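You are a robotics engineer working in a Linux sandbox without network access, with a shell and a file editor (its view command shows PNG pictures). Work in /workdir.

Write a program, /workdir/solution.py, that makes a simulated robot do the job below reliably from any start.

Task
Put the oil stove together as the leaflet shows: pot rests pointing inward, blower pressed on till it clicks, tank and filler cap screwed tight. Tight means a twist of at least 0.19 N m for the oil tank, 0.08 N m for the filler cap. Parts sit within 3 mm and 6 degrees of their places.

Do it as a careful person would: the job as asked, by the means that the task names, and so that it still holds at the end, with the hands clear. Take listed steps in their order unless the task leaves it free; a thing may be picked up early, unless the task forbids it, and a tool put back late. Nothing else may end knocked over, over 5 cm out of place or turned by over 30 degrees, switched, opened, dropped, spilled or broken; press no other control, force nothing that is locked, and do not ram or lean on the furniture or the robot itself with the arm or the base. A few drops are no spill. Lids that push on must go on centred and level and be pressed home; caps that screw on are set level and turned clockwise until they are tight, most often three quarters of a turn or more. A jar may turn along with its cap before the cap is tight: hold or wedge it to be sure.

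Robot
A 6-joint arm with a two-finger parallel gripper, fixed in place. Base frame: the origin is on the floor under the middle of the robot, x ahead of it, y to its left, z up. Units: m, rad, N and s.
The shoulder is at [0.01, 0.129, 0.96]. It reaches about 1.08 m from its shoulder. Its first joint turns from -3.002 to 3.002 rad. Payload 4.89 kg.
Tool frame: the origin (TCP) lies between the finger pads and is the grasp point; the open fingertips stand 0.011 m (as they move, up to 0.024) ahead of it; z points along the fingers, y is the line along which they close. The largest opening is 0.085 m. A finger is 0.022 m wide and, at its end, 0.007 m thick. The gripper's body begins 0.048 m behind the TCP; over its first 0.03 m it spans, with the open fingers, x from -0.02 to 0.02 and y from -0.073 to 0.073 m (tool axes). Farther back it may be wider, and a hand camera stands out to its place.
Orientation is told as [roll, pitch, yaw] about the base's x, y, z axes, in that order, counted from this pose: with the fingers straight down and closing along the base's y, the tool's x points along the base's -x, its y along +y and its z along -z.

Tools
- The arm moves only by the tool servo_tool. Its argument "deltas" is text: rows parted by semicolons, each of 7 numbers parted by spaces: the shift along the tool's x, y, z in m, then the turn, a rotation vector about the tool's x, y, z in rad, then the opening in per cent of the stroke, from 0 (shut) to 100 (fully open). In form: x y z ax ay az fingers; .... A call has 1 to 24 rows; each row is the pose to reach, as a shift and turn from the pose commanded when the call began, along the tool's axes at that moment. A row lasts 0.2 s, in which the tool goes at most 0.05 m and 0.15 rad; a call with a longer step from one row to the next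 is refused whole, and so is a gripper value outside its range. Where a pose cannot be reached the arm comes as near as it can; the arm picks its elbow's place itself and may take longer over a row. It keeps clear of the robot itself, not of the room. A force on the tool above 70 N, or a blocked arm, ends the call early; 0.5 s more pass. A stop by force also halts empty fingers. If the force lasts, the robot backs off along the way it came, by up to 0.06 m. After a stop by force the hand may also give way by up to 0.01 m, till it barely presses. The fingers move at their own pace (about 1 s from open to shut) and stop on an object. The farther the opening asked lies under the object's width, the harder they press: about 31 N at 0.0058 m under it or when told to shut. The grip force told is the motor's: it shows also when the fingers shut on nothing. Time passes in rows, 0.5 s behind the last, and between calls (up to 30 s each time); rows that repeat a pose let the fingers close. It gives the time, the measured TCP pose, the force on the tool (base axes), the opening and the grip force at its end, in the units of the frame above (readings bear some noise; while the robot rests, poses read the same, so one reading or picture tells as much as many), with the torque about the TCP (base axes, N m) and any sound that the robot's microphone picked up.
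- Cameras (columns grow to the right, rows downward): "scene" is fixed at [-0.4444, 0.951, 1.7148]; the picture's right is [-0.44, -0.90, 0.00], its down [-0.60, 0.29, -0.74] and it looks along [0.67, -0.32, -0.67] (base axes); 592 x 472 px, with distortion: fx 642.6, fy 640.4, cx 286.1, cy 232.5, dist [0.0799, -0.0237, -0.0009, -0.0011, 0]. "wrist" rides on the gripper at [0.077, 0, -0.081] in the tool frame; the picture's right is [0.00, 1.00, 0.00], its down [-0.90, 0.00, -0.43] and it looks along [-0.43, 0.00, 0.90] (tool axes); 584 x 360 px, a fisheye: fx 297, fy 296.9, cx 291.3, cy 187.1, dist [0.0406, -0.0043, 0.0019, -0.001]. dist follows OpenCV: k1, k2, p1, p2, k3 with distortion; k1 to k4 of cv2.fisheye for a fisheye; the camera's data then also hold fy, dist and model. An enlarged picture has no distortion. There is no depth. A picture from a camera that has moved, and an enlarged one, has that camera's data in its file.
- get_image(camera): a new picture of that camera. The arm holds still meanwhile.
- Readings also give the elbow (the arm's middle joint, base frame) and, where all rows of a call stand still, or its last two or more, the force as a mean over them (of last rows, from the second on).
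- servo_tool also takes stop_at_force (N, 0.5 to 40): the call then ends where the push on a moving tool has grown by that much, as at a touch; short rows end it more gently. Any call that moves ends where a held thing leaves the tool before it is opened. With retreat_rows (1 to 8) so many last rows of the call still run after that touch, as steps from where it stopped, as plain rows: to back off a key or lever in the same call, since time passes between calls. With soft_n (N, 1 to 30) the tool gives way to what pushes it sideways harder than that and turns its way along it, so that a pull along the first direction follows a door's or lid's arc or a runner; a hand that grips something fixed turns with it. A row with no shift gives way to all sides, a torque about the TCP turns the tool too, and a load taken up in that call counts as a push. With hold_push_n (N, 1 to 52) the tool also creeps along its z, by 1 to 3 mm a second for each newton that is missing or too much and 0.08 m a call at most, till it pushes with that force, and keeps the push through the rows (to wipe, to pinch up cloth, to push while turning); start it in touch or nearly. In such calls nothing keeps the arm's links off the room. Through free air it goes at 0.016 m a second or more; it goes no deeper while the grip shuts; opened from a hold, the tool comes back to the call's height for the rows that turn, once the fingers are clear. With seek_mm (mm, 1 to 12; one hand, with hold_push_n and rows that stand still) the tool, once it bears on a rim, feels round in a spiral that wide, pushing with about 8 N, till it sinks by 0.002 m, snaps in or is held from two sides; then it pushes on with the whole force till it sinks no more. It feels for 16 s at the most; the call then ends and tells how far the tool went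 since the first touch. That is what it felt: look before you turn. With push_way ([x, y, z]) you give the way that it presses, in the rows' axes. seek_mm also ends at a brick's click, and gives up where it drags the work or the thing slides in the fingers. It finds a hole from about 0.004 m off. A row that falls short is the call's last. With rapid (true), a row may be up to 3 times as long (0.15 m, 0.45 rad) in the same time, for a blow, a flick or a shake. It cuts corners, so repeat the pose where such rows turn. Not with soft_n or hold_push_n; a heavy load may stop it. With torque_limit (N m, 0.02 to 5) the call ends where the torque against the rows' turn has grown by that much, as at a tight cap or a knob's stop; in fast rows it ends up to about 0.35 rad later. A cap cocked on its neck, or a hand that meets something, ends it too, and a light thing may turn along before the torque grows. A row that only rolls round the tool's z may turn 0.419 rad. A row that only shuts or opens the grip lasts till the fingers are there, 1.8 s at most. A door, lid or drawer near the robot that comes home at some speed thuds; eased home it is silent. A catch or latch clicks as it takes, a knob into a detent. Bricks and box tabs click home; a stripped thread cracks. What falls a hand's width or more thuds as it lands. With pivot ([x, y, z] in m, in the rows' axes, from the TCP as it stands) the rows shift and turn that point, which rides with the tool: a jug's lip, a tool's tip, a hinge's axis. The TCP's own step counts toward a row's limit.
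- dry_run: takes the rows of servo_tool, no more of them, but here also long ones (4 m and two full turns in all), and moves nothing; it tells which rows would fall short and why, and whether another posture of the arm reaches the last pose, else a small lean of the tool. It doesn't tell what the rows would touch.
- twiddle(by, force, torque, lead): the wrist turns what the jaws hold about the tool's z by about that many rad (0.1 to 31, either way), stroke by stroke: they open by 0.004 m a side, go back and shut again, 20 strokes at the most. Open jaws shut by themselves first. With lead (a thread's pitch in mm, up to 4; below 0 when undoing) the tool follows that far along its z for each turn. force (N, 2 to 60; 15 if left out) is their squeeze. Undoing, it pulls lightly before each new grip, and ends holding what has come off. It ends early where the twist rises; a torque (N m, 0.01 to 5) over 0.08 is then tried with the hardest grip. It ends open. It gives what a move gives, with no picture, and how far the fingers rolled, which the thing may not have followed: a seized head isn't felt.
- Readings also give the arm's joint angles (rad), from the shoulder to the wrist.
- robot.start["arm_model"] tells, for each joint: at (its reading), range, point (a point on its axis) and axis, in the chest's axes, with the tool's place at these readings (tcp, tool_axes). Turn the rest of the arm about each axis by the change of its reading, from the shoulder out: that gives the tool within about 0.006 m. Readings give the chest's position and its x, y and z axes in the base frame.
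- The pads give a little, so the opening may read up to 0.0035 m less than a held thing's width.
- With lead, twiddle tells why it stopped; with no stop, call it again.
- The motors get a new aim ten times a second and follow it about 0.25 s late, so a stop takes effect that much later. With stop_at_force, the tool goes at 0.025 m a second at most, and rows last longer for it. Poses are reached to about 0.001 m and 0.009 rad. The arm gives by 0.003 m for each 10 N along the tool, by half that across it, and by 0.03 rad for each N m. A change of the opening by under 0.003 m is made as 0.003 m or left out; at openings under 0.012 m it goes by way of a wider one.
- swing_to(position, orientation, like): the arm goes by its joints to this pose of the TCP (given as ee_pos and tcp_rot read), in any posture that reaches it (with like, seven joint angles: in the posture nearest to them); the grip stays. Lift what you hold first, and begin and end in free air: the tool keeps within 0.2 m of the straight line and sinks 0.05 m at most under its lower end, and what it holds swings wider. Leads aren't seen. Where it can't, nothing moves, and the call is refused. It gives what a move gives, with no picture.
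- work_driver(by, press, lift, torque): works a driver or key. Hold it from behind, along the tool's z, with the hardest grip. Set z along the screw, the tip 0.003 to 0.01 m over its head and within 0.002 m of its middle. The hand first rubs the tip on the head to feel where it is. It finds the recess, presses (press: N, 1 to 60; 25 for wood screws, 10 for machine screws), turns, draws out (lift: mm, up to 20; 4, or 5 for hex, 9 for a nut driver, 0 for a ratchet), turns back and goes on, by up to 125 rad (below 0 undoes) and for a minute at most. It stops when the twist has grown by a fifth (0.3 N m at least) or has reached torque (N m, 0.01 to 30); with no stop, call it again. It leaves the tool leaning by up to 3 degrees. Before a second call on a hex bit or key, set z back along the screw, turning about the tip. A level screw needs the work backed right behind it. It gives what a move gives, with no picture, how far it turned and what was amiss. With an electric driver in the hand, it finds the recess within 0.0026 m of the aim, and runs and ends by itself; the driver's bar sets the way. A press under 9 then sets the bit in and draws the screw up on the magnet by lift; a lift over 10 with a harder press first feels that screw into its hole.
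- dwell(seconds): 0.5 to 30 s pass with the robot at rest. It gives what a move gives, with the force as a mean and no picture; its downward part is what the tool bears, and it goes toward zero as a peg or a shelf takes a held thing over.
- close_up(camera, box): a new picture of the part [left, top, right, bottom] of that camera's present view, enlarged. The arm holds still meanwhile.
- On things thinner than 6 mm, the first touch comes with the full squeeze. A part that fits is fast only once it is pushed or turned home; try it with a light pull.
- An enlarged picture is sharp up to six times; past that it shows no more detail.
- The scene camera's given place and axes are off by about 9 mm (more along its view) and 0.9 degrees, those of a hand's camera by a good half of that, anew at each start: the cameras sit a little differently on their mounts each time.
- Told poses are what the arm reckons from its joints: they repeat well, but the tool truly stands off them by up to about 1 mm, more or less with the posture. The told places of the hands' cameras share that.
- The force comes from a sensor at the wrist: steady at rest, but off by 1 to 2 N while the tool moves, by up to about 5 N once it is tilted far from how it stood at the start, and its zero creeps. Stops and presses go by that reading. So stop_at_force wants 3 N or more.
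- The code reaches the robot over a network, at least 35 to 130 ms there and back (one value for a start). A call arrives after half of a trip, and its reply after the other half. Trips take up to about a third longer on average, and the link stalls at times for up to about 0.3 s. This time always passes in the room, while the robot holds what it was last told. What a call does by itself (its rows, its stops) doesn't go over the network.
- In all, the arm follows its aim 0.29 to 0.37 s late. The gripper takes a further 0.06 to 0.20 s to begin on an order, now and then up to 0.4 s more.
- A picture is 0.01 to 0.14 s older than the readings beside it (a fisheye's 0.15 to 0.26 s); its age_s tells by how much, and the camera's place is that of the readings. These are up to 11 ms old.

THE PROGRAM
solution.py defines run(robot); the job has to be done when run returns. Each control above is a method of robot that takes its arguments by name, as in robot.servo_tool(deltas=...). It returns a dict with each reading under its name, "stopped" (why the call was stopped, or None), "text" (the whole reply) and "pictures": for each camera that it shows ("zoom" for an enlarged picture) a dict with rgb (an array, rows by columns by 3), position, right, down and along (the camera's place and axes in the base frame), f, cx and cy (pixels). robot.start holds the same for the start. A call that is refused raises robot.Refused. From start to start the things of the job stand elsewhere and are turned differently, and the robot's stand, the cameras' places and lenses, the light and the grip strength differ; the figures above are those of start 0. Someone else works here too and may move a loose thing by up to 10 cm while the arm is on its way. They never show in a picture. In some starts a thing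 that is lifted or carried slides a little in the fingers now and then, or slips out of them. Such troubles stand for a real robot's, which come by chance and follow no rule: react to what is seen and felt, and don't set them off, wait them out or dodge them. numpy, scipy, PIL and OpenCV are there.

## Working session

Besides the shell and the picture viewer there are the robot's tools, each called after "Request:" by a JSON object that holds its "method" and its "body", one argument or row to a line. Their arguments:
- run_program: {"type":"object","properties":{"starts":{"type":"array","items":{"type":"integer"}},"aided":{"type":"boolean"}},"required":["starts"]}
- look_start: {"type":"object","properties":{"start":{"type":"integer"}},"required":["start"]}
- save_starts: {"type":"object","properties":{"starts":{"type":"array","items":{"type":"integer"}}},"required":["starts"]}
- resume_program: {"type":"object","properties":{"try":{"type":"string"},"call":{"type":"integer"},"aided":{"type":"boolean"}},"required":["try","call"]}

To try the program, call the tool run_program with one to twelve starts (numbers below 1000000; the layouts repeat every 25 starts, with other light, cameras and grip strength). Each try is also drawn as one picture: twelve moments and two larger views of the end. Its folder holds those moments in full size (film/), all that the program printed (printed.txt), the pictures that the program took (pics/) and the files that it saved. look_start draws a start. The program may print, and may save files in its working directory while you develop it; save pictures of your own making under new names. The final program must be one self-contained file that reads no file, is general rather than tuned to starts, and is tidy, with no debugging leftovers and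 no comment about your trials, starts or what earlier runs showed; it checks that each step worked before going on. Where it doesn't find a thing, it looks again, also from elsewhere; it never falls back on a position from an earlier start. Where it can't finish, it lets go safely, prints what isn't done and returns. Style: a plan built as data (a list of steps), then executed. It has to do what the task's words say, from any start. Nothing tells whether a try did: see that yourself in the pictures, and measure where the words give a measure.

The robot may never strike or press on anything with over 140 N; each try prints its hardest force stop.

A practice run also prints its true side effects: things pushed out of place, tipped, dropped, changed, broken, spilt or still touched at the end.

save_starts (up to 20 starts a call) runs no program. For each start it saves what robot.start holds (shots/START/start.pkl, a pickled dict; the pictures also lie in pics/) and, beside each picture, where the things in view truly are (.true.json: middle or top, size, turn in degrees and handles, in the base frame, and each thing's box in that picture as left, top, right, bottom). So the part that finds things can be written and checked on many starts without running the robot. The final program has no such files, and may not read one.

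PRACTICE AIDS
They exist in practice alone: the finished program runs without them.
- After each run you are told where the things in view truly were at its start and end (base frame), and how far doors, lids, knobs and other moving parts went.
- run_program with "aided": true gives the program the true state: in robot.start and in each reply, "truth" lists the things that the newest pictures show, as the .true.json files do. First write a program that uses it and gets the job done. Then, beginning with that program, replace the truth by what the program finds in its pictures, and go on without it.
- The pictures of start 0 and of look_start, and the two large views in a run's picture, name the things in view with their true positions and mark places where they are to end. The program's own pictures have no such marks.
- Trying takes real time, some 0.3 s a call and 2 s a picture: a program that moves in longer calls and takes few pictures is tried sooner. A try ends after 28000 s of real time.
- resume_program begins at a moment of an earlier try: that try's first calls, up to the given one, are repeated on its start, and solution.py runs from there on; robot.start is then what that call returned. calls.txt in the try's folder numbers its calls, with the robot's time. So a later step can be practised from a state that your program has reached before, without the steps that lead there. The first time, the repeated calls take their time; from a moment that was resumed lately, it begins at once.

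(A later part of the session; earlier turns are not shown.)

```bash
cd /workdir && cat src/30_vision.py
```

```text
# -------------------------------------------------------------------------------------- vision

SURE = 0.55  # the share of a thing's contour that has to be seen before it is believed


def camera_pose(picture):
    pose = shift(*picture["position"])
    axes = np.c_[picture["right"], picture["down"], picture["along"]]
    pose[:3, :3] = Rotation.from_matrix(axes).as_matrix()
    return pose


class Mount:
    """How the hand's camera really sits, as a correction to the pose that the robot tells."""

    def __init__(self):
        self.correction = np.eye(4)


class View:
    """An enlarged, undistorted picture from the hand's camera."""

    def __init__(self, picture, mount, tool, opening):
        self.rgb, self.mount, self.tool = picture["rgb"], mount, tool
        self.told, self.focal = camera_pose(picture), picture["f"]
        self.middle = np.array([picture["cx"], picture["cy"]]) - 0.5
        self.fingers = hand_spheres(opening)[0]
        self.light = cv2.GaussianBlur((self.rgb.astype(np.float32) / 255) ** 2.2, (0, 0), 0.7)

    @property
    def pose(self):
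        return self.told @ self.mount.correction

    def project(self, points):
        local = apply(inv(self.pose), points)
        return self.focal * local[..., :2] / np.maximum(local[..., 2:], 1e-3) + self.middle

    def clear(self):
        """The pixels that the fingers leave free."""
        mask = np.ones(self.rgb.shape[:2], np.uint8)
        centres = apply(self.tool, self.fingers[:, :3])
        depths = apply(inv(self.pose), centres)[:, 2]
        for pixel, depth, radius in zip(self.project(centres), depths, self.fingers[:, 3]):
            if depth > 0.04:
                cv2.circle(mask, tuple(pixel.astype(int)), int(self.focal * (1.15 * radius + 4 * MM) / depth), 0, -1)
        return mask

    def shows(self, points, blockers):
        """Which points are in the picture, and hidden neither by the fingers nor by a blocker."""
        pixels, eye = self.project(points), self.pose[:3, 3]
        shown = ((pixels > 6) & (pixels < np.array(self.rgb.shape[1::-1]) - 7)).all(axis=1)
        lengths = norm(points - eye, axis=1, keepdims=True)
        spheres = apply(self.tool, self.fingers[:, :3]) - eye
        along = (points - eye) / lengths @ spheres.T
        grazing = np.sum(spheres ** 2, axis=1) - along ** 2 < (self.fingers[:, 3] + 2 * MM) ** 2
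        shown &= ~(grazing & (along < lengths + 8 * MM)).any(axis=1)
        for blocker in blockers:
            back = inv(blocker.pose)
            shown[shown] = ~blocker.shape.hides(apply(back, eye), apply(back, points[shown]))
        return shown

    def edges_across(self, pixels, normals, reach):
        """Strength (0 to 1) and exact offset of the edges met along each normal, pixel by pixel."""
        offsets = np.arange(-reach - 2, reach + 3)
        lines = pixels[:, None] + normals[:, None] * offsets[:, None]
        tangents = normals[:, None, ::-1] * [1, -1]
        strips = [cv2.remap(self.light, (lines + side * tangents).astype(np.float32), None, cv2.INTER_LINEAR,
                            borderMode=cv2.BORDER_REPLICATE) for side in (-2, 0, 2)]
        mean = sum(strips) / 3
        steps = mean[:, 2:] - mean[:, :-2]
        scale = 116 / (mean[:, 1:-1] + 0.002) ** 0.55
        across = norm(steps * scale, axis=2)[:, 1:-1]
        aslant = norm((strips[2] - strips[0])[:, 1:-1] * scale, axis=2)[:, 1:-1]
        slope = norm(steps, axis=2)
        before, here, after = slope[:, :-2], slope[:, 1:-1], slope[:, 2:]
        contrast = np.maximum(across - 0.7 * aslant - 2.5, 0)
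        strength = ((here >= before) & (here > after)) * contrast / (contrast + 7)
        nudge = np.clip(0.5 * (before - after) / np.minimum(before - 2 * here + after, -1e-9), -0.5, 0.5)
        return strength, offsets[2:-2] + nudge


class Tracing:
    """A thing's visible contour in one view, and how it would move with the thing or the camera."""

    def __init__(self, thing, view, others, budget):
        shape = thing.shape
        chosen = shape.contours(apply(inv(thing.pose), view.pose[:3, 3]))
        chosen = chosen[::len(chosen) // (2 * budget) + 1]
        chosen = chosen[view.shows(apply(thing.pose, shape.edge_points[chosen]), [thing, *others])]
        self.thing, self.view = thing, view
        self.points, self.ways = shape.edge_points[chosen], shape.edge_ways[chosen]

    def update(self, frame):
        """Projects the contour; the rates are pixels along the normal per unit of each freedom."""
        view, pose = self.view, self.thing.pose
        points = apply(pose, self.points)
        self.pixels = view.project(points)
        tangents = view.project(apply(pose, self.points + 0.01 * self.ways)) - self.pixels
        self.normals = tangents[:, ::-1] * [1, -1] / (norm(tangents, axis=1, keepdims=True) + 1e-12)
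        local = apply(inv(view.pose), points)
        pull = np.c_[view.focal * self.normals, -np.sum(self.normals * (self.pixels - view.middle), axis=1)]
        pull /= local[:, 2:]
        self.camera_rates = -np.c_[pull, np.cross(local, pull)]
        pull = pull @ view.pose[:3, :3].T @ frame[:3, :3]
        self.rates = np.c_[pull, np.cross(apply(inv(frame), points), pull)]
        self.per_mm = view.focal * MM / np.median(local[:, 2])

    def match(self, window):
        """Offset to the likeliest edge within about the window (pixels), and its weight."""
        strength, offsets = self.view.edges_across(self.pixels, self.normals, int(2 * window) + 1)
        rows, best = np.arange(len(offsets)), np.argmax(strength * np.exp(-0.5 * (offsets / window) ** 2), axis=1)
        return offsets[rows, best], strength[rows, best]


def best_guess(tracings, spread):
    """Searches the whole spread for the shift and turn that puts the contours on edges."""
    rates = np.vstack([tracing.rates for tracing in tracings]) * spread
    scatter = np.sqrt(np.mean(np.sum(rates ** 2, axis=1)))
    reach = int(np.clip(3 * scatter, 4, 110))
    strength = np.vstack([t.view.edges_across(t.pixels, t.normals, reach)[0] for t in tracings])
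    pick = slice(None, None, len(rates) // 450 + 1)
    rates, strength = rates[pick], np.pad(strength[pick], ((0, 0), (1, 1)))
    rows, dice = np.arange(len(rates)), np.random.default_rng(0)
    leaders = np.zeros((1, 6))
    for width in (1.0, 0.4, 0.18, 0.08):
        blur = max(0.8, 0.15 * scatter * width)
        soft = cv2.GaussianBlur(maximum_filter(strength, (1, 2 * int(blur) + 1)), (2 * int(3 * blur) + 1, 1), blur)
        guesses = np.vstack([leaders, leaders[dice.integers(len(leaders), size=2500)]
                             + 1.2 * width * dice.normal(size=(2500, 6))])
        columns = np.clip(np.rint(guesses @ rates.T).astype(int) + reach + 1, 0, 2 * reach + 2)
        merit = soft[rows, columns].mean(axis=1) - 0.002 * np.sum(guesses ** 2, axis=1)
        leaders = guesses[np.argsort(-merit)[:int(40 * width) + 2]]
    return leaders[0] * spread


def fit(thing, views, others, spread, frame=None, camera_spread=None):
    """Moves a thing onto its edges in the views; returns the share of its contour that was found.

    The spread is how far it may be off along and about the frame's axes (by default the room's
    axes, at its middle).  With a camera spread, the camera's mount is corrected as well.
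    """
    frame = shift(*thing.centre) if frame is None else frame
    spread = np.r_[spread, np.full(6, 1e-9) if camera_spread is None else camera_spread]
    total, budget = np.zeros(12), 500 // min(len(views), 4)

    def trace():
        tracings = [Tracing(thing, view, others, budget) for view in views]
        return [tracing for tracing in tracings if len(tracing.points) >= 12]

    def move(step):
        thing.pose = frame @ shift(*step[:3]) @ turn(*step[3:6]) @ inv(frame) @ thing.pose
        views[0].mount.correction = views[0].mount.correction @ shift(*step[6:9]) @ turn(*step[9:])
        total[:] += step

    tracings = trace()
    if not tracings:
        return 0.0
    for tracing in tracings:
        tracing.update(frame)
    move(np.r_[best_guess(tracings, spread[:6]), np.zeros(6)])
    tracings = trace()
    if not tracings:
        return 0.0
    for width in (2, 1.5, 1, 0.7, 0.5, 0.4) if camera_spread is None else (5, 5, 4, 3, 3, 2, 2, 1.5, 1, 1, 0.7, 0.7):
        rates, offsets, weights, windows = [], [], [], []
        for tracing in tracings:
            tracing.update(frame)
            window = max(width * tracing.per_mm, 1 + width / 2)
            offset, strength = tracing.match(window)
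            rates.append(np.c_[tracing.rates, tracing.camera_rates] * spread)
            offsets.append(offset)
            weights.append(strength * 30 / max(len(offset), 60) / max(0.1 * tracing.per_mm, 0.3) ** 2)
            windows.append(np.full(len(offset), window))
        rates, offsets, weights, windows = map(np.concatenate, (rates, offsets, weights, windows))
        step = np.zeros(12)
        for _ in range(5):
            robust = rates.T * weights / (1 + (2 * (offsets - rates @ step) / windows) ** 2) ** 2
            step = np.linalg.solve(robust @ rates + np.eye(12), robust @ offsets - total / spread)
        move(step * spread)
    found = (weights > 0) * np.minimum(1, 2 * np.concatenate([t.match(2.0)[1] for t in tracings]))
    return float(np.sum(found * (abs(offsets - rates @ step) < 1.2 * windows)) / max(len(found), 120))


def tints(view):
    """Redness, blueness and brightness of each pixel, on a log scale."""
    logs = np.log(cv2.GaussianBlur(view.rgb.astype(np.float32), (0, 0), 1) + 8)
    return np.dstack([logs[..., 0] - logs[..., 1], logs[..., 2] - logs[..., 1], logs[..., 1]])


def bench_hue(views):
    """Redness and blueness of the bench top, which is the yellowest large area in the views."""
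    pixels = np.vstack([tints(view)[::4, ::4].reshape(-1, 3) for view in views])
    pixels = pixels[pixels[:, 2] > 4.5]
    return np.median(pixels[abs(pixels[:, 1] - np.percentile(pixels[:, 1], 18)) < 0.025, :2], axis=0)


def paint_maps(view, hue):
    """For each paint, how much each pixel looks like it; colours count relative to the bench's."""
    red, blue, bright = np.moveaxis(tints(view) - np.float32([*hue, 0]), 2, 0)
    alike = (abs(red) < 0.03) & (abs(blue) < 0.035) & (bright > 4.3)
    bright = bright - (np.median(bright[alike]) if alike.mean() > 0.03 else 5.2)

    def above(value, level, softness):
        return np.clip(0.5 + (value - level) / softness, 0, 1)

    bench = above(red, -0.027, 0.025) * above(-red, -0.11, 0.05) * above(-abs(blue + 0.015), -0.055, 0.02)
    bench = cv2.morphologyEx(bench * above(bright, -0.5, 0.25), cv2.MORPH_OPEN, np.ones((7, 7), np.uint8))
    neutral = above(-red, -0.06, 0.05) * above(red, -0.2, 0.1) * above(-abs(blue - 0.07), -0.2, 0.1) * (1 - bench)
    paper = neutral * above(bright, -0.2, 0.3)
    return {"bench": bench, "grey": neutral - 0.6 * paper, "paper": paper,
            "red": above(red, 0.38, 0.1) * above(blue, -0.25, 0.1),
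            "blue": above(blue, 0.33, 0.1), "brass": above(-blue, 0.3, 0.2) * above(-red, -0.4, 0.1),
            "wood": above(-abs(red - 0.2), -0.12, 0.05) * above(-abs(blue), -0.2, 0.1)}


class Carving:
    """The room just over the bench as cells, carved away wherever a view sees bench behind them."""

    CELL, LAYER, LAYERS = 4 * MM, 8 * MM, 14

    def __init__(self, views, hue, bench_z):
        stations = np.array([view.tool[:2, 3] for view in views])
        self.low, self.bench_z = stations.min(axis=0) - 0.4, bench_z
        size = tuple(np.ceil((np.ptp(stations, axis=0) + 0.8) / self.CELL).astype(int))
        cells = (self.LAYERS, size[1], size[0])
        sums, barest = {}, np.zeros(cells, np.float32)
        for view in views:
            clear = view.clear()
            maps = {name: np.float32(value * clear) for name, value in {"seen": 1, **paint_maps(view, hue)}.items()}
            lens = np.array([[view.focal, 0, view.middle[0]], [0, view.focal, view.middle[1]], [0, 0, 1]])
            for layer in range(self.LAYERS):
                plane = inv(view.pose) @ shift(*self.low, bench_z + (layer + 0.5) * self.LAYER)
                plane = plane[:3, [0, 1, 3]] * [self.CELL, self.CELL, 1]
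                ahead = np.add.outer(plane[2, 1] * np.arange(size[1]), plane[2, 0] * np.arange(size[0])) > -plane[2, 2]
                for name, image in maps.items():
                    spread = ahead * cv2.warpPerspective(image, lens @ plane, size,
                                                         flags=cv2.INTER_LINEAR | cv2.WARP_INVERSE_MAP)
                    if name not in sums:
                        sums[name] = np.zeros(cells, np.float32)
                    sums[name][layer] += spread
                    if name == "bench":
                        barest[layer] = np.maximum(barest[layer], spread)
        seen = np.maximum(sums.pop("seen"), 1.5)
        _, patches, sizes, _ = cv2.connectedComponentsWithStats(np.uint8(barest[0] > 0.5))
        bare = np.uint8(patches == np.argmax(np.r_[0, sizes[1:, cv2.CC_STAT_AREA]]))
        self.top = cv2.fillConvexPoly(bare, cv2.convexHull(cv2.findNonZero(bare)), 1)
        solid = 1 - 0.4 * barest - 0.6 * np.minimum(2 * sums.pop("bench") / seen, barest)
        self.filled = {name: self.top * solid * np.sqrt(total / seen) for name, total in sums.items()}

    def inner_places(self):
        """Places on the bench that are well inside its edges."""
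        rows, columns = np.nonzero(cv2.erode(self.top, np.ones((31, 31), np.uint8))[::5, ::5])
        return self.low + 5 * self.CELL * np.c_[columns, rows]

    def mean(self, volumes, points):
        """For each place on the bench, the mean of the volumes at these offsets from it."""
        height, width = self.top.shape
        total = np.zeros((height, width), np.float32)
        for volume, (x, y, z) in zip(volumes, points):
            layer, row, column = max(int(z / self.LAYER), 0), round(y / self.CELL), round(x / self.CELL)
            total[max(-row, 0):height - max(row, 0), max(-column, 0):width - max(column, 0)] += volume[
                layer, max(row, 0):height + min(row, 0), max(column, 0):width + min(column, 0)]
        return total / len(points)

    def explain(self, thing):
        """Takes a known thing out, so that nothing else is found in its place."""
        mask = np.zeros(self.top.shape, np.uint8)
        for solid in thing.shape.solids:
            corners = (apply(thing.pose, solid.reshape(-1, 3))[:, :2] - self.low) / self.CELL
            cv2.fillConvexPoly(mask, cv2.convexHull(np.rint(corners).astype(np.int32)), 1)
        top = int((apply(thing.pose, thing.shape.corners)[:, 2].max() - self.bench_z) / self.LAYER) + 1
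        for filled in self.filled.values():
            filled[:top, mask > 0] = 0

    def candidates(self, name, resting, count):
        """The likeliest poses of a thing that rests so, each with its merit."""
        shape, rest, dice = SHAPES[name], stance(name, resting), np.random.default_rng(0)
        skin = apply(rest, shape.skin)
        usable = np.flatnonzero((shape.paints != "") & (skin[:, 2] < self.LAYERS * self.LAYER))
        inner = dice.choice(usable, 110)
        ring = skin[dice.choice(usable, 3000)] + np.c_[dice.normal(0, 0.012, (3000, 2)), np.zeros(3000)]
        solids = [cv2.convexHull(apply(rest, s.reshape(-1, 3))[:, :2].astype(np.float32)) for s in shape.solids]
        outside = np.array([min(-cv2.pointPolygonTest(s, tuple(p[:2]), True) for s in solids) for p in ring])
        ring = ring[(outside > 6 * MM) & (outside < 16 * MM)][:70]
        inner = inner[np.argsort(skin[inner, 2])]
        volumes = [self.filled[paint] for paint in shape.paints[inner]]
        best, best_yaw = np.full(self.top.shape, -9, np.float32), np.zeros(self.top.shape)
        for yaw in headings(name, resting, 72 if name in FIXTURES else 24):
            points = apply(turn(z=yaw), skin[inner])
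            lower, upper = self.mean(volumes[:40], points[:40]), self.mean(volumes[40:], points[40:])
            around = self.mean([volumes[len(volumes) // 2]] * len(ring), apply(turn(z=yaw), ring))
            merit = np.sqrt(abs(lower * upper)) - 0.9 * around
            best_yaw[merit > best] = yaw
            best = np.maximum(best, merit)
        rows, columns = np.nonzero((best == maximum_filter(best, 7)) & (best > 0.08))
        found = []
        for row, column in sorted(zip(rows, columns), key=lambda cell: -best[cell])[:count]:
            place = shift(*self.low + self.CELL * np.array([column, row]), self.bench_z)
            found.append((float(best[row, column]), place @ turn(z=best_yaw[row, column]) @ rest))
        return found


def on_bench(reach, name=None, height=0.7 * MM):
    """The spread of a thing that rests on the bench within about this reach of where it is thought."""
    return np.array([reach, reach, height, 1e-3, 1e-3, min(0.15, 0.6 * reach / SHAPES[name].radius)])


def overlap(first, second):
    """Whether two things would run into each other."""
    if norm(first.centre - second.centre) > first.shape.radius + second.shape.radius:
        return False
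    distances = cKDTree(apply(first.pose, first.shape.skin)).query(apply(second.pose, second.shape.skin))[0]
    return np.mean(distances < 2.5 * MM) > 0.06


def best_views(thing, views, count=6):
    """The views that show a thing largest and nearest to their middle."""
    def rank(view):
        depth = apply(inv(view.pose), thing.centre)[2]
        return abs(depth) * (1 + (norm(view.project(thing.centre) - np.array(view.rgb.shape[:2]) / 2) / 260) ** 4)

    return sorted(views, key=rank)[:count]


def in_sight(thing, views, others):
    """The views that show at least half of a thing's contour."""
    def share(view):
        chosen = thing.shape.contours(apply(inv(thing.pose), view.pose[:3, 3]))
        points = apply(thing.pose, thing.shape.edge_points[chosen[::len(chosen) // 100 + 1]])
        return view.shows(points, [thing, *others]).sum() / max(np.sum(~thing.shape.hides(
            apply(inv(thing.pose), view.pose[:3, 3]), apply(inv(thing.pose), points))), 1)

    return [view for view in best_views(thing, views) if share(view) > 0.5]


def search(name, count, carving, views, known, least=SURE, height=1 * MM):
    """Finds up to so many things of one kind that the known things do not account for."""
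    rated = []
    for resting in RESTING[name]:
        yaws = headings(name, resting, 12 if resting is UPRIGHT and name == "pot rest" else 2)
        tries = max(count + 3, 20 // len(yaws)) if resting is UPRIGHT else 4
        for merit, pose in carving.candidates(name, resting, tries):
            pivot = shift(*apply(pose, SHAPES[name].centre * [0, 0, 1]))
            for yaw in yaws:
                thing = Thing(name, pivot @ turn(z=yaw) @ inv(pivot) @ pose)
                for reach in 5 * MM, 2 * MM:
                    support = fit(thing, best_views(thing, views), known, on_bench(reach, name, height))
                    if support < 0.7 * least:
                        break
                rated.append((support + 0.5 * merit, support, thing))
    chosen = []
    for rating, support, thing in sorted(rated, key=lambda entry: -entry[0]):
        if len(chosen) < count and support > least and not any(overlap(other, thing) for other in known + chosen):
            chosen.append(thing)
            carving.explain(thing)
    return chosen
```

```bash
cd /workdir && cat src/40_arm.py src/50_bench.py
```

```text
# ----------------------------------------------------------------------------------------- arm

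STROKE = 0.085
ROLL_LIMIT = 2.85


def fingertip(opening):
    """How far the fingertips stand ahead of the TCP."""
    return -0.033 + np.sqrt(0.057 ** 2 - (opening / 2 - 0.0057) ** 2)


class Kinematics:
    """Closed-form kinematics of the arm in its elbow-up posture, for stacks of poses."""

    def __init__(self, start):
        model = start["arm_model"]
        joints = [0, 1, 3, 4, 5, 6]
        points = np.array(model["point"])[joints]
        self.origin = points[0] + start["chest position"]
        self.range = np.array(model["range"])[joints] + [0.08, -0.08]
        self.range[5] = -ROLL_LIMIT, ROLL_LIMIT
        across = np.array(model["axis"][1])
        offsets = np.diff(points, axis=0)
        aside = offsets @ across
        self.upper, self.fore = norm(offsets - np.outer(aside, across), axis=1)[1:3]
        self.forearm_aside, self.wrist_aside = aside[:3].sum(), aside[:4].sum()
        self.wrist = norm(offsets[4, :2])
        self.hand = norm(points[5] - model["tcp"]) + abs(offsets[4, 2])

    @staticmethod
    def wrist_axes(yaw, pitch, roll):
        return Rotation.from_euler("ZYX", np.c_[yaw, pitch, roll]).as_matrix()

    def solve(self, poses):
        """Joint angles for these poses, and which of the poses are within reach."""
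        poses = np.reshape(poses, (-1, 4, 4))
        along = poses[:, :3, 2]
        centre = poses[:, :3, 3] - self.hand * along - self.origin
        out = np.sqrt(np.maximum(norm(centre[:, :2], axis=1) ** 2 - self.wrist_aside ** 2, 1e-6))
        yaw = np.arctan2(centre[:, 1], centre[:, 0]) - np.arctan2(self.wrist_aside, out)
        ahead = along[:, 0] * np.cos(yaw) + along[:, 1] * np.sin(yaw)
        aside = along[:, 1] * np.cos(yaw) - along[:, 0] * np.sin(yaw)
        pitch, roll = np.arctan2(-ahead, -along[:, 2]), np.arcsin(np.clip(aside, -1, 1))
        x, z = out - self.wrist * np.cos(pitch), centre[:, 2] + self.wrist * np.sin(pitch)
        cosine = (x * x + z * z - self.upper ** 2 - self.fore ** 2) / (2 * self.upper * self.fore)
        elbow = np.arccos(np.clip(cosine, -1, 1))
        shoulder = np.arctan2(x, z) - np.arctan2(self.fore * np.sin(elbow),
                                                 self.upper + self.fore * np.cos(elbow))
        rest = self.wrist_axes(yaw, pitch, roll).transpose(0, 2, 1) @ (poses @ FINGERS_DOWN)[:, :3, :3]
        angles = np.c_[yaw, shoulder, elbow, shoulder + elbow - pitch, np.pi / 2 - roll,
                       -np.arctan2(rest[:, 1, 0], rest[:, 0, 0])]
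        within = ((angles > self.range[:, 0]) & (angles < self.range[:, 1])).all(axis=1)
        return angles, within & (abs(roll) < 68 * DEG)

    def within_reach(self, pose):
        """The pose, drawn towards the shoulder as far as the arm needs it."""
        poses = np.tile(pose, (60, 1, 1))
        inward = self.origin[:2] - pose[:2, 3]
        poses[:, :2, 3] += np.outer(np.arange(60) * 5 * MM, inward / norm(inward))
        return poses[np.argmax(self.solve(poses)[1])]

    def facing(self, point):
        """The frame at a point whose x axis leads away from the robot."""
        x, y = point[:2] - self.origin[:2]
        return shift(*point) @ turn(z=np.arctan2(y, x))

    def links(self, angles):
        """Places of the elbow and the three wrist joints, and the poses of the tool."""
        yaw, shoulder, elbow, wrist, roll, spin = angles.T
        pitch, zero = shoulder + elbow - wrist, 0 * yaw
        first = np.c_[self.upper * np.sin(shoulder), zero + self.forearm_aside, self.upper * np.cos(shoulder)]
        second = first + self.fore * np.c_[np.sin(shoulder + elbow), zero, np.cos(shoulder + elbow)]
        third = second + [0, self.wrist_aside - self.forearm_aside, 0]
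        fourth = third + self.wrist * np.c_[np.cos(pitch), zero, -np.sin(pitch)]
        places = np.stack([first, second, third, fourth], axis=1)
        places = places @ self.wrist_axes(yaw, zero, zero).transpose(0, 2, 1) + self.origin
        poses = np.tile(np.eye(4), (len(angles), 1, 1))
        poses[:, :3, :3] = (self.wrist_axes(yaw, pitch, np.pi / 2 - roll) @ self.wrist_axes(-spin, zero, zero)
                            @ FINGERS_DOWN[:3, :3])
        poses[:, :3, 3] = places[:, 3] + self.hand * poses[:, :3, 2]
        return places, poses

    def sweep(self, start, end):
        """Poses on the way from start to end along which all joints turn evenly."""
        first, last = self.solve([start, end])[0]
        poses = self.links(np.linspace(first, last, 241))[1]
        steps = inv(poses[:-1]) @ poses[1:]
        effort = np.maximum(norm(steps[:, :3, 3], axis=1) / 0.04, norm(rotation_vector(steps), axis=1) / 0.12)
        effort = np.r_[0, np.cumsum(effort)]
        marks = np.linspace(0, effort[-1], int(effort[-1]) + 2)[1:-1]
        return [*poses[np.searchsorted(effort, marks)], end]


class Arm:
    """Moves the tool and keeps the newest readings."""

    def __init__(self, robot):
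        self.robot = robot
        self.kinematics = Kinematics(robot.start)
        self.note(robot.start)
        self.grip = STROKE

    def note(self, reply):
        self.pose = shift(*reply["ee_pos"])
        self.pose[:3, :3] = Rotation.from_euler("xyz", reply["tcp_rot"]).as_matrix()
        self.pose = self.pose @ FINGERS_DOWN
        self.opening = reply["opening"]
        self.force = np.array(reply.get("mean force", reply["ft_force"]), float)
        self.torque = np.array(reply["wrist_torque"], float)
        self.text = reply["text"]
        return reply["stopped"]

    def follow(self, poses, **options):
        """Takes the tool through these poses; returns why it stopped early, or None."""
        origin, percent = self.pose, float(np.clip(100 * self.grip / STROKE, 0, 100))
        for first in range(0, len(poses), 24):
            batch = poses[first:first + 24]
            steps = inv(origin) @ np.array(batch)
            rows = np.c_[steps[:, :3, 3], rotation_vector(steps), np.full(len(steps), percent)]
            deltas = "; ".join(" ".join(f"{value:.5f}" for value in row) for row in rows)
            stopped = self.note(self.robot.servo_tool(deltas=deltas, **options))
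            if stopped:
                return stopped
            origin = batch[-1]
        return None

        self.grip = opening
        self.follow([self.pose])

    def rest(self, seconds=0.5):
        self.note(self.robot.dwell(seconds=seconds))



# ------------------------------------------------------------------------------- keeping clear

BENCH_HEIGHT = 0.74
WALL_BEHIND_LEAFLET = 0.22
AMPLE_ROOM = 25 * MM


def spheres_at(poses, spheres):
    centres = spheres[:, :3] @ poses[:, :3, :3].transpose(0, 2, 1) + poses[:, None, :3, 3]
    return np.dstack([centres, np.broadcast_to(spheres[:, 3], centres.shape[:2])])


class Bench:
    """What stands on the bench, and how near the robot would come to it."""

    def __init__(self, kinematics):
        self.kinematics, self.things, self.z = kinematics, [], BENCH_HEIGHT
        self.inner = np.zeros((0, 2))  # places well inside the bench's edges

    def named(self, name):
        return [thing for thing in self.things if thing.name == name]

    def besides(self, *things):
        return [thing for thing in self.things if thing not in things]

    def room(self, spheres, things):
        """For each row of spheres, the least room that the bench top and the things leave it."""
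        centres, radii = spheres[..., :3].reshape(-1, 3), spheres[..., 3].ravel()
        room = centres[:, 2] - self.z + 1 * MM
        for thing in things:
            local = apply(inv(thing.pose), centres)
            room = np.minimum(room, thing.shape.distances(local, radii + AMPLE_ROOM))
            if thing.name == "leaflet":
                room = np.minimum(room, WALL_BEHIND_LEAFLET - local[:, 0])
        return np.minimum((room - radii).reshape(spheres.shape[:2]).min(axis=1), AMPLE_ROOM)

    def free_spots(self, part):
        """Places to set a part down, well apart from each other; roomy, handy and near ones first."""
        spots = np.c_[self.inner, np.full(len(self.inner), self.z)]
        room = np.full(len(spots), 0.13)
        for thing, height in itertools.product(self.besides(part), (0.02, 0.08)):
            room = np.minimum(room, thing.shape.distances(apply(inv(thing.pose), spots + [0, 0, height]), 0.13))
        reach = norm(spots[:, :2] - self.kinematics.origin[:2], axis=1)
        costs = norm(spots - part.centre, axis=1) - 4 * room + 5 * np.maximum(abs(reach - 0.62) - 0.13, 0)
        chosen = []
        for spot in spots[[index for index in np.argsort(costs) if room[index] > 0.065]]:
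            if all(norm(spot - other) > 0.09 for other in chosen):
                chosen.append(spot)
        return [shift(*spot) for spot in chosen]

    def robot_spheres(self, poses, opening):
        """Hand and arm as spheres for each of the tool's poses, with a margin behind the fingers."""
        poses = np.reshape(poses, (-1, 4, 4))
        fingers, body = hand_spheres(opening)
        joints = self.kinematics.links(self.kinematics.solve(poses)[0])[0]
        mix = np.array([[4, 0, 0, 0], [3, 1, 0, 0], [2, 2, 0, 0], [1, 3, 0, 0], [0, 4, 0, 0],
                        [0, 2, 2, 0], [0, 0, 4.5, -0.5], [0, 0, 2, 2], [0, 0, 0, 4]]) / 4
        radii = np.array([85, 60, 60, 60, 70, 52, 58, 52, 68]) * MM
        links = np.dstack([mix @ joints, np.tile(radii, (len(poses), 1))])
        return np.hstack([spheres_at(poses, np.vstack([fingers, body + [0, 0, 0, 5 * MM]])), links])

    def route(self, start, end, opening, held=None):
        """The lowest way between two poses of the tool that keeps clear of everything."""
        kinematics, options = self.kinematics, []
        for top in max(start[2, 3], end[2, 3]) + np.array([0, 0.03, 0.06, 0.1, 0.14, 0.19, 0.25]):
            corners = [kinematics.within_reach(shift(z=top - pose[2, 3]) @ pose) for pose in (start, end)]
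            way = [start]
            for corner in (*corners, end):
                if max(gap(way[-1], corner)) > 1 * MM or corner is end:
                    way += [*kinematics.sweep(way[-1], corner), corner]
            poses = np.array([pose for first, second in zip(way, way[1:]) for pose in line(first, second, 0.015, 0.06)])
            spheres = self.robot_spheres(poses, opening)
            if held:
                spheres = np.hstack([spheres, spheres_at(poses @ inv(start) @ held.pose, held.shape.spheres)])
            room = self.room(spheres, self.besides(held))
            off_ends = [norm(spheres[..., :3] - spheres[i, :, :3], axis=2).min(axis=1) for i in (0, -1)]
            wanted = np.minimum(room[0] + 0.15 * off_ends[0], room[-1] + 0.15 * off_ends[1])
            spare = np.min(room - np.minimum(wanted - 2 * MM, 20 * MM))
            if spare >= 0:
                return way[1:]
            if room.min() > min(3 * MM, room[0] - 0.5 * MM):
                options.append((spare, way[1:]))
        if not options:
            raise Setback("there is no clear way for the arm")
        return max(options, key=lambda option: option[0])[1]
```

```bash
cd /workdir && cat src/60_grasps.py src/70_plan.py
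```

```text
# -------------------------------------------------------------------------------------- grasps

CAMERA = np.array([0.077, 0, -0.081])
SPINS = 24
STEEPEST = 62 * DEG
LIFT = 25 * MM
HOVER = 6 * MM


@dataclass(eq=False)
class Grip:
    """One way to hold a part: the tool's pose in the part's frame, and the width between the pads."""
    tool: np.ndarray
    width: float
    cost: float
    back: float   # how far the fingers draw back to be clear of the part
    blind: bool   # the camera looks along the part, and sees neither its lean nor what is under it

    @property
    def opening(self):
        return min(STROKE, self.width + (0.022 if self.width < 0.01 else 0.016))


def grips(name, width, holds, places=(np.eye(4),), cost=0.0):
    """Grips at these (height on the part, depth between the pads), at all leans about the closing line."""
    found, shape, width = [], SHAPES[name], width * MM
    for (order, (height, bite)), place, degrees in itertools.product(enumerate(holds), places, range(-180, 180, 10)):
        tool = (place @ shift(z=height * MM) @ turn(y=degrees * DEG) @ FINGERS_DOWN
                @ shift(z=bite * MM - fingertip(width)))
        back = fingertip(width) - apply(inv(tool), shape.corners)[:, 2].min() + 15 * MM
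        sight = apply(tool, CAMERA) - [0, 0, shape.centre[2]]
        blind = abs(sight[2]) > np.cos(22 * DEG) * norm(sight)
        grip = Grip(tool, width, cost + 0.08 * order + 0.3 * blind, np.clip(back, 0.04, 0.09), blind)
        poses = np.array([tool @ shift(z=-part * grip.back) for part in np.linspace(0, 1, 6)])
        spheres = spheres_at(poses, np.vstack(hand_spheres(grip.opening))).reshape(-1, 4)
        if np.min(shape.distances(spheres[:, :3], spheres[:, 3] + 0.01) - spheres[:, 3]) > 3 * MM:
            found.append(grip)
    return found


BOTH_WAYS = (np.eye(4), turn(z=np.pi))
GRIPS = {
    "riser": grips("riser", 30, [(55, 15), (48, 10), (35, 6), (15, 8)]),
    "head": grips("head", 39.8, [(18.3, 12), (18.3, 8), (18.3, 4)]),
    "sleeve": grips("sleeve", 2.4, [(94, 12), (96, 7), (14, 8)], [way @ shift(y=43.5 * MM) for way in BOTH_WAYS]),
    "pot rest": (grips("pot rest", 24.8, [(85, 15), (85, 8), (62, 6)], BOTH_WAYS)
                 + grips("pot rest", 24.8, [(52, 12), (54, 4)], [turn(z=90 * DEG) @ way for way in BOTH_WAYS], 0.4)
                 + grips("pot rest", 5.8, [(100, 12), (100, 6)], [shift(38 * MM) @ way for way in BOTH_WAYS], 0.8)),
    "blower": grips("blower", 54, [(58, 18), (52, 16), (52, 8), (72, 7), (40, 7)]),
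    "tank": grips("tank", 56, [(56, 18), (46, 16), (46, 8), (64, 7), (28, 7), (12, 6)]),
    "cap": grips("cap", 33.8, [(8, 5.5), (10, 4.5), (12, 3), (7.5, 8), (3, 3)]),
}


def spun(name, pose):
    """All the poses in which a part would look the same as in this one."""
    count = SPINS if is_round(name) else 1
    return np.array([pose @ turn(z=2 * np.pi * i / count) for i in range(count)])


@dataclass
class Move:
    """Taking a part, as it lies in the source pose, with this grip and leaving it in the goal pose."""
    cost: float
    grip: Grip
    source: np.ndarray
    goal: np.ndarray
    final: bool


class Planner:
    """Chooses grips and resting places that the arm can reach without touching anything."""

    def __init__(self, bench):
        self.bench, self.kinematics = bench, bench.kinematics

    def costs(self, part, grip, poses, lift):
        """How awkward it is to take or leave the part in each of these poses; infinite if impossible."""
        tools = poses @ grip.tool
        tilts = np.arccos(np.clip(-tools[:, 2, 2], -1, 1))
        costs, usable = np.full(len(tools), np.inf), np.flatnonzero(tilts < STEEPEST)
        if not len(usable):
            return costs
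        tools = tools[usable]
        farther = tools.copy()
        farther[:, :2, 3] *= 1.005
        stages = np.array([tools, tools @ shift(z=-grip.back / 3), tools @ shift(z=-grip.back),
                           shift(z=lift) @ tools, farther])
        angles, within = self.kinematics.solve(stages)
        angles = angles.reshape(5, -1, 6)
        within = within.reshape(5, -1).all(axis=0) & (np.ptp(angles, axis=0).max(axis=1) < 1)
        if within.any():
            spheres = [self.bench.robot_spheres(stages[stage, within], opening) for stage, opening in (
                (0, grip.opening), (1, grip.opening), (2, grip.opening), (0, grip.width), (3, grip.width))]
            room = self.bench.room(np.hstack(spheres), self.bench.besides(part))
            cost = tilts[usable[within]] + 0.05 * abs(angles[0, within, 5]) + 0.6 * np.exp(-abs(room) / (4 * MM))
            costs[usable[within]] = np.where(room > 2 * MM, cost, np.inf)
        return costs

    def takes(self, part, pose):
        """For each grip that can take the part from this pose: its cost, and the pose as it meets it."""
        poses, found = spun(part.name, pose), {}
        for grip in GRIPS[part.name]:
            costs = self.costs(part, grip, poses, LIFT) + grip.cost
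            if np.isfinite(costs.min()):
                found[grip] = costs.min(), poses[np.argmin(costs)]
        return found

    def best_move(self, part, takes, goals, lift, final):
        moves = []
        for grip, (cost, source) in takes.items():
            costs = self.costs(part, grip, goals, lift)
            if np.isfinite(costs.min()):
                moves.append(Move(cost + (1 + final) * costs.min(), grip, source, goals[np.argmin(costs)], final))
        return min(moves, key=lambda move: move.cost, default=None)

    def stroke(self, part, grip, seat, lift):
        """The longest clockwise turn that a grip can give a part on its seat: first pose, angle, cost."""
        poses = spun(part.name, seat)[::-1]
        costs = self.costs(part, grip, poses, lift)
        runs = [np.argmin(np.r_[np.roll(np.isfinite(costs), -first), False]) for first in range(SPINS)]
        first, count = np.argmax(runs), max(runs)
        if count < 4:
            return seat, 0.0, np.inf
        return poses[first], (count - 1) * 2 * np.pi / SPINS, np.roll(costs, -first)[:count].mean() + 3 / count

    def seating(self, part, takes, seats, step):
        """The best move that brings the part straight to one of its seats, if there is one."""
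        lift = step.entry + HOVER
        takes = {grip: take for grip, take in takes.items() if not grip.blind}
        if not step.twist:
            return self.best_move(part, takes, np.vstack([spun(part.name, seat) for seat in seats]), lift, True)
        moves = []
        for grip, (cost, source) in takes.items():
            if -grip.tool[2, 2] > np.cos(35 * DEG):
                goal, angle, turning = self.stroke(part, grip, seats[0], lift)
                if angle:
                    moves.append(Move(cost + 2 * turning, grip, source, goal, True))
        return min(moves, key=lambda move: move.cost, default=None)

    def resting_places(self, part, upright):
        """Sets of poses in which to set a part down: upright, or lying with its top rather towards the robot."""
        spots = self.bench.free_spots(part)
        if upright:
            for spot in spots[:4]:
                yield np.vstack([spun(part.name, spot @ turn(z=yaw) @ stance(part.name, UPRIGHT))
                                 for yaw in headings(part.name, UPRIGHT, 12)])
            return
        lying = [resting for resting in RESTING[part.name] if abs(resting[2, 2]) < 0.9][:2]
        for spot, degrees, resting in itertools.product(spots[:3], (180, 125, -125, 80, -80), lying):
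            yaw = degrees * DEG - np.arctan2(resting[1, 2], resting[0, 2])
            yield spun(part.name, self.kinematics.facing(spot[:3, 3]) @ turn(z=yaw) @ stance(part.name, resting))

    def next_move(self, part, seats, step, pose=None, rests=(0, 1, 2)):
        """The first move of the shortest way to a seat, with one of these numbers of rests on the bench."""
        takes = self.takes(part, part.pose if pose is None else pose)
        for count in rests if takes else ():
            if count == 0 and (move := self.seating(part, takes, seats, step)):
                return move
            for goals in self.resting_places(part, count == 1) if count else ():
                move = self.best_move(part, takes, goals, LIFT, False)
                if move and self.next_move(part, seats, step, move.goal, (0,) if count == 1 else (1,)):
                    return move
        return None


# ---------------------------------------------------------------------------------------- plan

@dataclass(eq=False)
class Step:
    title: str
    part: str
    onto: str           # the thing that carries the part
    seats: list         # the poses in which the part may end, in that thing's frame
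    entry: float        # how far above its seat the part first meets it
    press: float = 0.0  # the push that clicks it home
    twist: float = 0.0  # the twist that counts as tight


SOCKETS = [turn(z=quarter * 90 * DEG) @ shift(-84 * MM, 0, 54.7 * MM) for quarter in range(4)]

PLAN = [
    Step("air riser onto the peg", "riser", "base", [shift(z=30 * MM)], 20 * MM),
    Step("burner head into the riser", "head", "riser", [shift(z=56.3 * MM)], 13.7 * MM),
    Step("flame sleeve into the bowl", "sleeve", "base", [shift(z=30 * MM)], 40 * MM),
    *[Step(f"pot rest {number} into a socket, fin inward", "pot rest", "base", SOCKETS, 30.3 * MM)
      for number in (1, 2, 3, 4)],
    Step("blower pressed onto the spigot", "blower", "base", [shift(-165 * MM, 0, 29 * MM)], 21 * MM, press=35),
    Step("oil tank screwed onto the valve", "tank", "base", [shift(165 * MM, 0, 93 * MM)], 8 * MM, twist=0.19),
    Step("filler cap screwed onto the tank", "cap", "tank", [shift(z=82 * MM)], 12 * MM, twist=0.08),
]
```

```bash
cd /workdir && cat src/80_job.py dev/log.py dev/e1.py dev/e2.py
```

```text
# ----------------------------------------------------------------------------------------- job

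WIDE, NEAR = [110, 0, 474, 250], [146, 90, 438, 270]


class Job:
    def __init__(self, robot):
        self.robot, self.arm, self.mount = robot, Arm(robot), Mount()
        self.kinematics = self.arm.kinematics
        self.bench = Bench(self.kinematics)
        self.planner = Planner(self.bench)
        self.held, self.grip, self.in_hand = None, None, None
        self.hue = None

    # Moving

    def follow(self, poses, **options):
        stopped = self.arm.follow(poses, **options)
        if self.held:
            self.held.pose = self.arm.pose @ self.in_hand
            if "left the tool" in (stopped or "") or self.arm.opening < self.grip.width - 5 * MM:
                self.lose()
        return stopped

    def lose(self):
        part, self.held = self.held, None
        self.bench.things.remove(part)
        raise Setback(f"the {part.name} slipped out of the fingers")

    def travel(self, goal):
        """Takes the tool to a pose in free air, around everything."""
        if not self.kinematics.solve(goal)[1][0]:
            raise Setback("a pose is out of reach")
        stopped = self.follow(self.bench.route(self.arm.pose, goal, self.arm.grip, self.held))
        if stopped or gap(self.arm.pose, goal)[0] > 5 * MM:
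            raise Setback(f"the arm was held up on its way ({stopped})")

    def glide(self, goal):
        """A short straight move in free air."""
        stopped = self.follow(line(self.arm.pose, goal, 0.015, 0.06) + [goal])
        if stopped:
            raise Setback(f"the arm was held up ({stopped})")

    def creep(self, goal, force, step=2 * MM):
        """A slow straight move that ends at a touch; returns whether it did."""
        return bool(self.follow(line(self.arm.pose, goal, step), stop_at_force=force))

    # Looking

    def look(self, box=NEAR):
        picture = self.robot.close_up(camera="wrist", box=box)["pictures"]["zoom"]
        return View(picture, self.mount, self.arm.pose, round(self.arm.opening, 3))

    def survey(self):
        """Views of the whole bench from well above it; the scene camera tells which way it lies."""
        scene = self.robot.start["pictures"]["scene"]
        eye, along = np.array(scene["position"]), np.array(scene["along"])
        middle = heading(self.kinematics.facing(eye + along * (self.bench.z - eye[2]) / along[2]))
        views = []
        for index, degrees in enumerate(np.linspace(-40, 40, 9)):
            out, tilt = (0.58, 0) if index % 2 else (0.76, 10 * DEG)
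            pose = (shift(*self.kinematics.origin[:2]) @ turn(z=middle + degrees * DEG)
                    @ shift(out, 0, self.bench.z + 0.36) @ turn(y=-tilt) @ FINGERS_DOWN)
            self.travel(pose)
            views.append(self.look(WIDE))
        return views

    def circle(self, point, distance, angles):
        """Views of a point from around it, at these (spin, outward lean, sideways lean) of the tool."""
        views = []
        for spin, outward, aside in np.array(angles) * DEG:
            pose = self.kinematics.facing(point) @ turn(x=aside, y=-outward) @ turn(z=spin) @ FINGERS_DOWN
            pose = self.kinematics.within_reach(pose @ shift(z=-distance))
            if self.bench.room(self.bench.robot_spheres(pose, self.arm.grip), self.bench.things)[0] > 15 * MM:
                self.travel(pose)
                views.append(self.look(WIDE))
        return views

    def calibrate(self, base, views):
        """Finds how the camera really sits by fitting the base to views from many sides."""
        for reach in 5 * MM, 3 * MM:
            support = fit(base, views, self.bench.besides(base), on_bench(reach, "base", 4 * MM),
                          camera_spread=[4 * MM] * 3 + [0.008] * 3)
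        self.bench.z = base.pose[2, 3] - BASE_FEET
        return support

    def get_bearings(self):
        views = self.survey()
        self.hue = bench_hue(views)
        carving = Carving(views, self.hue, self.bench.z)
        self.bench.inner = carving.inner_places()
        base, = search("base", 1, carving, views, [], 0.2, 4 * MM)
        self.calibrate(base, views)
        self.bench.things = [base] + search("leaflet", 1, carving, views, [base], 0.4, 3 * MM)
        views += self.circle(base.centre, 0.17, [(0, 25, 0), (90, 5, 22), (140, 15, -20), (0, -8, 0),
                                                 (-90, 5, -22), (-140, 15, 20)])
        log("calibrated", self.calibrate(base, views), self.bench.z)
        self.bench.things = [base]
        self.take_stock(views)

    def take_stock(self, views):
        """Checks the known things against these views, and searches them for the missing ones."""
        bench = self.bench
        for thing in list(bench.things):
            if showing := in_sight(thing, views, bench.besides(thing)):
                seen = Thing(thing.name, thing.pose)
                support = fit(seen, showing, bench.besides(thing), on_bench(2 * MM, thing.name, 1 * MM))
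                log("check", thing.name, support, len(showing), inv(thing.pose) @ seen.pose)
                if support < 0.45:
                    bench.things.remove(thing)
        if self.missing():
            carving = Carving(views, self.hue, bench.z)
            for thing in bench.things:
                carving.explain(thing)
            for name in self.missing():
                found = search(name, COUNTS[name] - len(bench.named(name)), carving, views, bench.things)
                bench.things += found
                log("found", name, *[thing.pose for thing in found])
        log("missing", self.missing(), view=views[0])

    def missing(self):
        return [name for name, count in COUNTS.items() if len(self.bench.named(name)) < count]

    def look_for_things(self, point):
        """Looks around a point for what is missing, and then over the whole bench."""
        point = np.array([*point[:2], self.bench.z])
        views = self.circle(point, 0.26, [(0, 10, 0), (70, 10, 20), (0, -12, 0), (-70, 10, -20)])
        self.take_stock(views)
        if self.missing():
            self.take_stock(views + self.survey())

    def see_loose(self, part, view, reach):
        """Fits a part that stands on the bench."""
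        support = fit(part, [view], self.bench.besides(part), on_bench(reach, part.name, 0.4 * MM))
        log("loose", part.name, support, view=view)
        if support < 0.5:
            self.bench.things.remove(part)
            raise Setback(f"the {part.name} is not where it was")

    def see_held(self, view):
        """Fits the part in the fingers: as it was, unless it has clearly slid."""
        part = self.held
        pads = self.arm.pose @ shift(z=fingertip(self.grip.width) - 12 * MM)
        before, rated = part.pose, []
        for slide, swing, doubt in (0.4 * MM, 0.004, 0), (2.5 * MM, 0.05, 0.05), (7 * MM, 0.16, 0.1):
            seen = Thing(part.name, before)
            spread = [slide, 0.4 * MM, slide, 0.005, 0.01 * swing if self.grip.blind else swing, 0.005]
            support = fit(seen, [view], [], spread, pads)
            rated.append((support - doubt, support, seen.pose))
        _, support, part.pose = max(rated, key=lambda entry: entry[0])
        log("held", part.name, np.array([r[1] for r in rated]), inv(pads) @ part.pose @ inv(before) @ pads, view=view)
        self.in_hand = inv(self.arm.pose) @ part.pose
        return support

    # Handling

    def pick(self, part, move):
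        grip = move.grip
        part.pose = move.source
        self.arm.grip = grip.opening
        self.travel(part.pose @ grip.tool @ shift(z=-grip.back))
        self.see_loose(part, self.look(), 3 * MM)
        self.glide(part.pose @ grip.tool @ shift(z=-grip.back))
        if self.creep(part.pose @ grip.tool, 6, 5 * MM):
            raise Setback(f"the fingers met something on the way to the {part.name}")
        self.arm.set_grip(max(grip.width - 10 * MM, 0))
        log("gripped", self.arm.opening, grip.width)
        self.held, self.grip, self.in_hand = part, grip, inv(grip.tool)
        self.glide(shift(z=LIFT) @ self.arm.pose)
        self.arm.rest()
        log("lifted", self.arm.opening, self.arm.force)
        self.see_held(self.look())

    def release(self):
        part, self.held = self.held, None
        self.arm.set_grip(self.grip.opening)
        self.glide(self.arm.pose @ shift(z=-self.grip.back))
        return part

    def put_down(self, goal):
        self.travel(shift(z=LIFT) @ goal @ inv(self.in_hand))
        self.see_held(self.look())
        self.glide(shift(z=4 * MM) @ goal @ inv(self.in_hand))
        touched = self.creep(shift(z=-4 * MM) @ goal @ inv(self.in_hand), 4, 0.8 * MM)
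        log("put down", touched, self.held.pose[2, 3] - goal[2, 3], self.arm.force)
        self.held.pose = goal
        self.see_loose(self.release(), self.look(), 2 * MM)

    def line_up(self, step, seat):
        """Holds the part just over its seat, by sight."""
        carrier = self.bench.named(step.onto)[0]
        self.travel(shift(z=step.entry + HOVER) @ carrier.pose @ seat @ inv(self.in_hand))
        for _ in range(3):
            view = self.look()
            self.see_held(view)
            before = carrier.pose
            support = fit(carrier, [view], self.bench.besides(carrier), on_bench(1 * MM, carrier.name, 0.5 * MM))
            log("carrier", support, inv(before) @ carrier.pose, view=view)
            goal = shift(z=step.entry + HOVER) @ carrier.pose @ seat @ inv(self.in_hand)
            distance, angle = gap(self.arm.pose, goal)
            self.glide(goal)
            if distance < 1 * MM and angle < 0.015:
                break
        return carrier.pose @ seat

    def insert(self, step, goal):
        seat = inv(self.bench.named(step.onto)[0].pose) @ goal
        goal = self.line_up(step, seat)
        touched = self.creep(shift(z=-3 * MM) @ goal @ inv(self.in_hand), 6, 1.5 * MM)
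        log("inserted", touched, inv(goal) @ self.held.pose, self.arm.force)
        return goal

    def recover(self):
        point = self.arm.pose[:3, 3]
        self.follow(line(self.arm.pose, self.kinematics.within_reach(shift(z=0.1) @ self.arm.pose)))
        self.arm.set_grip(STROKE)
        self.look_for_things(point)

    def do(self, step):
        for _ in range(5):
            try:
                return self.attempt(step)
            except Setback as setback:
                print("Setback:", setback)
                if self.held:
                    raise
                self.recover()

    def attempt(self, step):
        for _ in range(4):
            carrier = self.bench.named(step.onto)[0]
            seats = [carrier.pose @ seat for seat in step.seats]
            seats = [seat for seat in seats if not any(
                other.step and norm(other.pose[:3, 3] - seat[:3, 3]) < 0.01 for other in self.bench.named(step.part))]
            parts = sorted([part for part in self.bench.named(step.part) if not part.step],
                           key=lambda part: norm(part.centre[:2]))
            part = parts[0]
            move = self.planner.next_move(part, seats, step)
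            log("move", move.final, move.source, move.grip.tool, move.goal)
            self.pick(part, move)
            if not move.final:
                self.put_down(move.goal)
                continue
            self.insert(step, move.goal)
            if step.press or step.twist:
                return
            self.release().step = step
            log("seated", fit(part, [view := self.look()], self.bench.besides(part), [1 * MM] * 3 + [0.02] * 3),
                inv(move.goal) @ part.pose, view=view)
            return


import pickle, time
_n=[0];JOB=[None];_t0=time.time()
def _fmt(a):
    if isinstance(a,np.ndarray):
        if a.shape==(4,4): return '<%s mm %s deg>'%(' '.join('%.1f'%x for x in a[:3,3]*1000),' '.join('%.1f'%x for x in rotation_vector(a)/DEG))
        return '['+' '.join('%.3g'%x for x in a.ravel())+']'
    if isinstance(a,(float,np.floating)): return '%.4g'%a
    return str(a)
def log(*args,view=None):
    tag=''
    if view is not None:
        _n[0]+=1;tag=' #%d'%_n[0]
        im=view.rgb[...,::-1].copy();things=JOB[0].bench.things
        for t in things:
            tr=Tracing(t,view,[o for o in things if o is not t],400)
            if len(tr.points)<3: continue
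            tr.update(np.eye(4));off,st=tr.match(2.)
            for p,o,s in zip(tr.pixels,off,st): cv2.circle(im,tuple(np.round(p*16).astype(int)),14,(0,255,0) if abs(o)<1.5 and s>.2 else (0,0,255),-1,cv2.LINE_AA,4)
        cv2.imwrite('o%03d.jpg'%_n[0],im)
    print(' '.join(_fmt(a) for a in args)+tag,flush=True)
def save(job,name):
    pickle.dump(dict(things=[(t.name,t.pose,PLAN.index(t.step) if t.step else None) for t in job.bench.things],z=job.bench.z,inner=job.bench.inner,hue=job.hue,mount=job.mount.correction,held=job.bench.things.index(job.held) if job.held else None,in_hand=job.in_hand,grip=job.grip and (job.grip.tool,job.grip.width,job.grip.cost,job.grip.back,job.grip.blind),g=job.arm.grip,start={k:v for k,v in job.robot.start.items()}),open(name,'wb'))

def restore(robot,name):
    S=pickle.load(open(name,'rb'));robot.start=S['start'];job=Job(robot);JOB[0]=job
    job.bench.things=[Thing(n,p,None if i is None else PLAN[i]) for n,p,i in S['things']]
    job.bench.z,job.bench.inner,job.hue,job.mount.correction=S['z'],S['inner'],S['hue'],S['mount']
    job.arm.grip=S['g'];job.arm.rest()
    if S['held'] is not None: job.held=job.bench.things[S['held']];job.in_hand=S['in_hand'];job.grip=Grip(*(tuple(S['grip'])+(False,))[:5])
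    return job
def tail(job):
    return ' | '.join(l for l in job.arm.text.split('\n') if not l.startswith(('clock','ee_pos','tcp_rot','ft_force','wrist_torque','opening','grasp_force','joint','elbow','chest','mean force')))[:260]
def tru(robot,*names):
    r=robot.get_image(camera='scene')
    print('   truth',[(t['name'],t['centre'],t['yaw'],t['tilt']) for t in r.get('truth',[]) if any(n in t['name'] for n in names)])

def run(robot):
    job=Job(robot);JOB[0]=job
    job.get_bearings()

    for i,step in enumerate(PLAN[:8]):
        print('==',step.title);save(job,'state%d.pkl'%i)
        job.do(step)
    save(job,'state8.pkl')

def run(robot):
    job=restore(robot,'/workdir/runs/012_start5/state8.pkl');arm=job.arm
    base=job.bench.named('base')[0]
    log('start',inv(base.pose)@job.held.pose,arm.force)
    for F in (5,10,15,20,30):
        way=arm.pose[:3,:3].T@[0,0,-1.]
        job.follow([arm.pose]*8,hold_push_n=F,push_way=[float(x) for x in way])
        log(F,inv(base.pose)@job.held.pose,arm.force,tail(job))
    job.follow(line(arm.pose,shift(z=.006)@arm.pose,.001));arm.rest();log('back',inv(base.pose)@job.held.pose,arm.force,tail(job))
    job.follow(line(arm.pose,shift(z=.004)@arm.pose,.001));arm.rest();log('back',inv(base.pose)@job.held.pose,arm.force,tail(job))
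    tru(robot,'blower')
    job.release().step=PLAN[7]
    tru(robot,'blower')
    job.planner.seating0=job.planner.seating
    job.planner.seating=lambda part,takes,seats,step: job.planner.seating0(part,{g:t for g,t in takes.items() if -g.tool[2,2]>.99},seats,step)
    job.do(PLAN[8]);print(tail(job))
    save(job,'state9.pkl')
```

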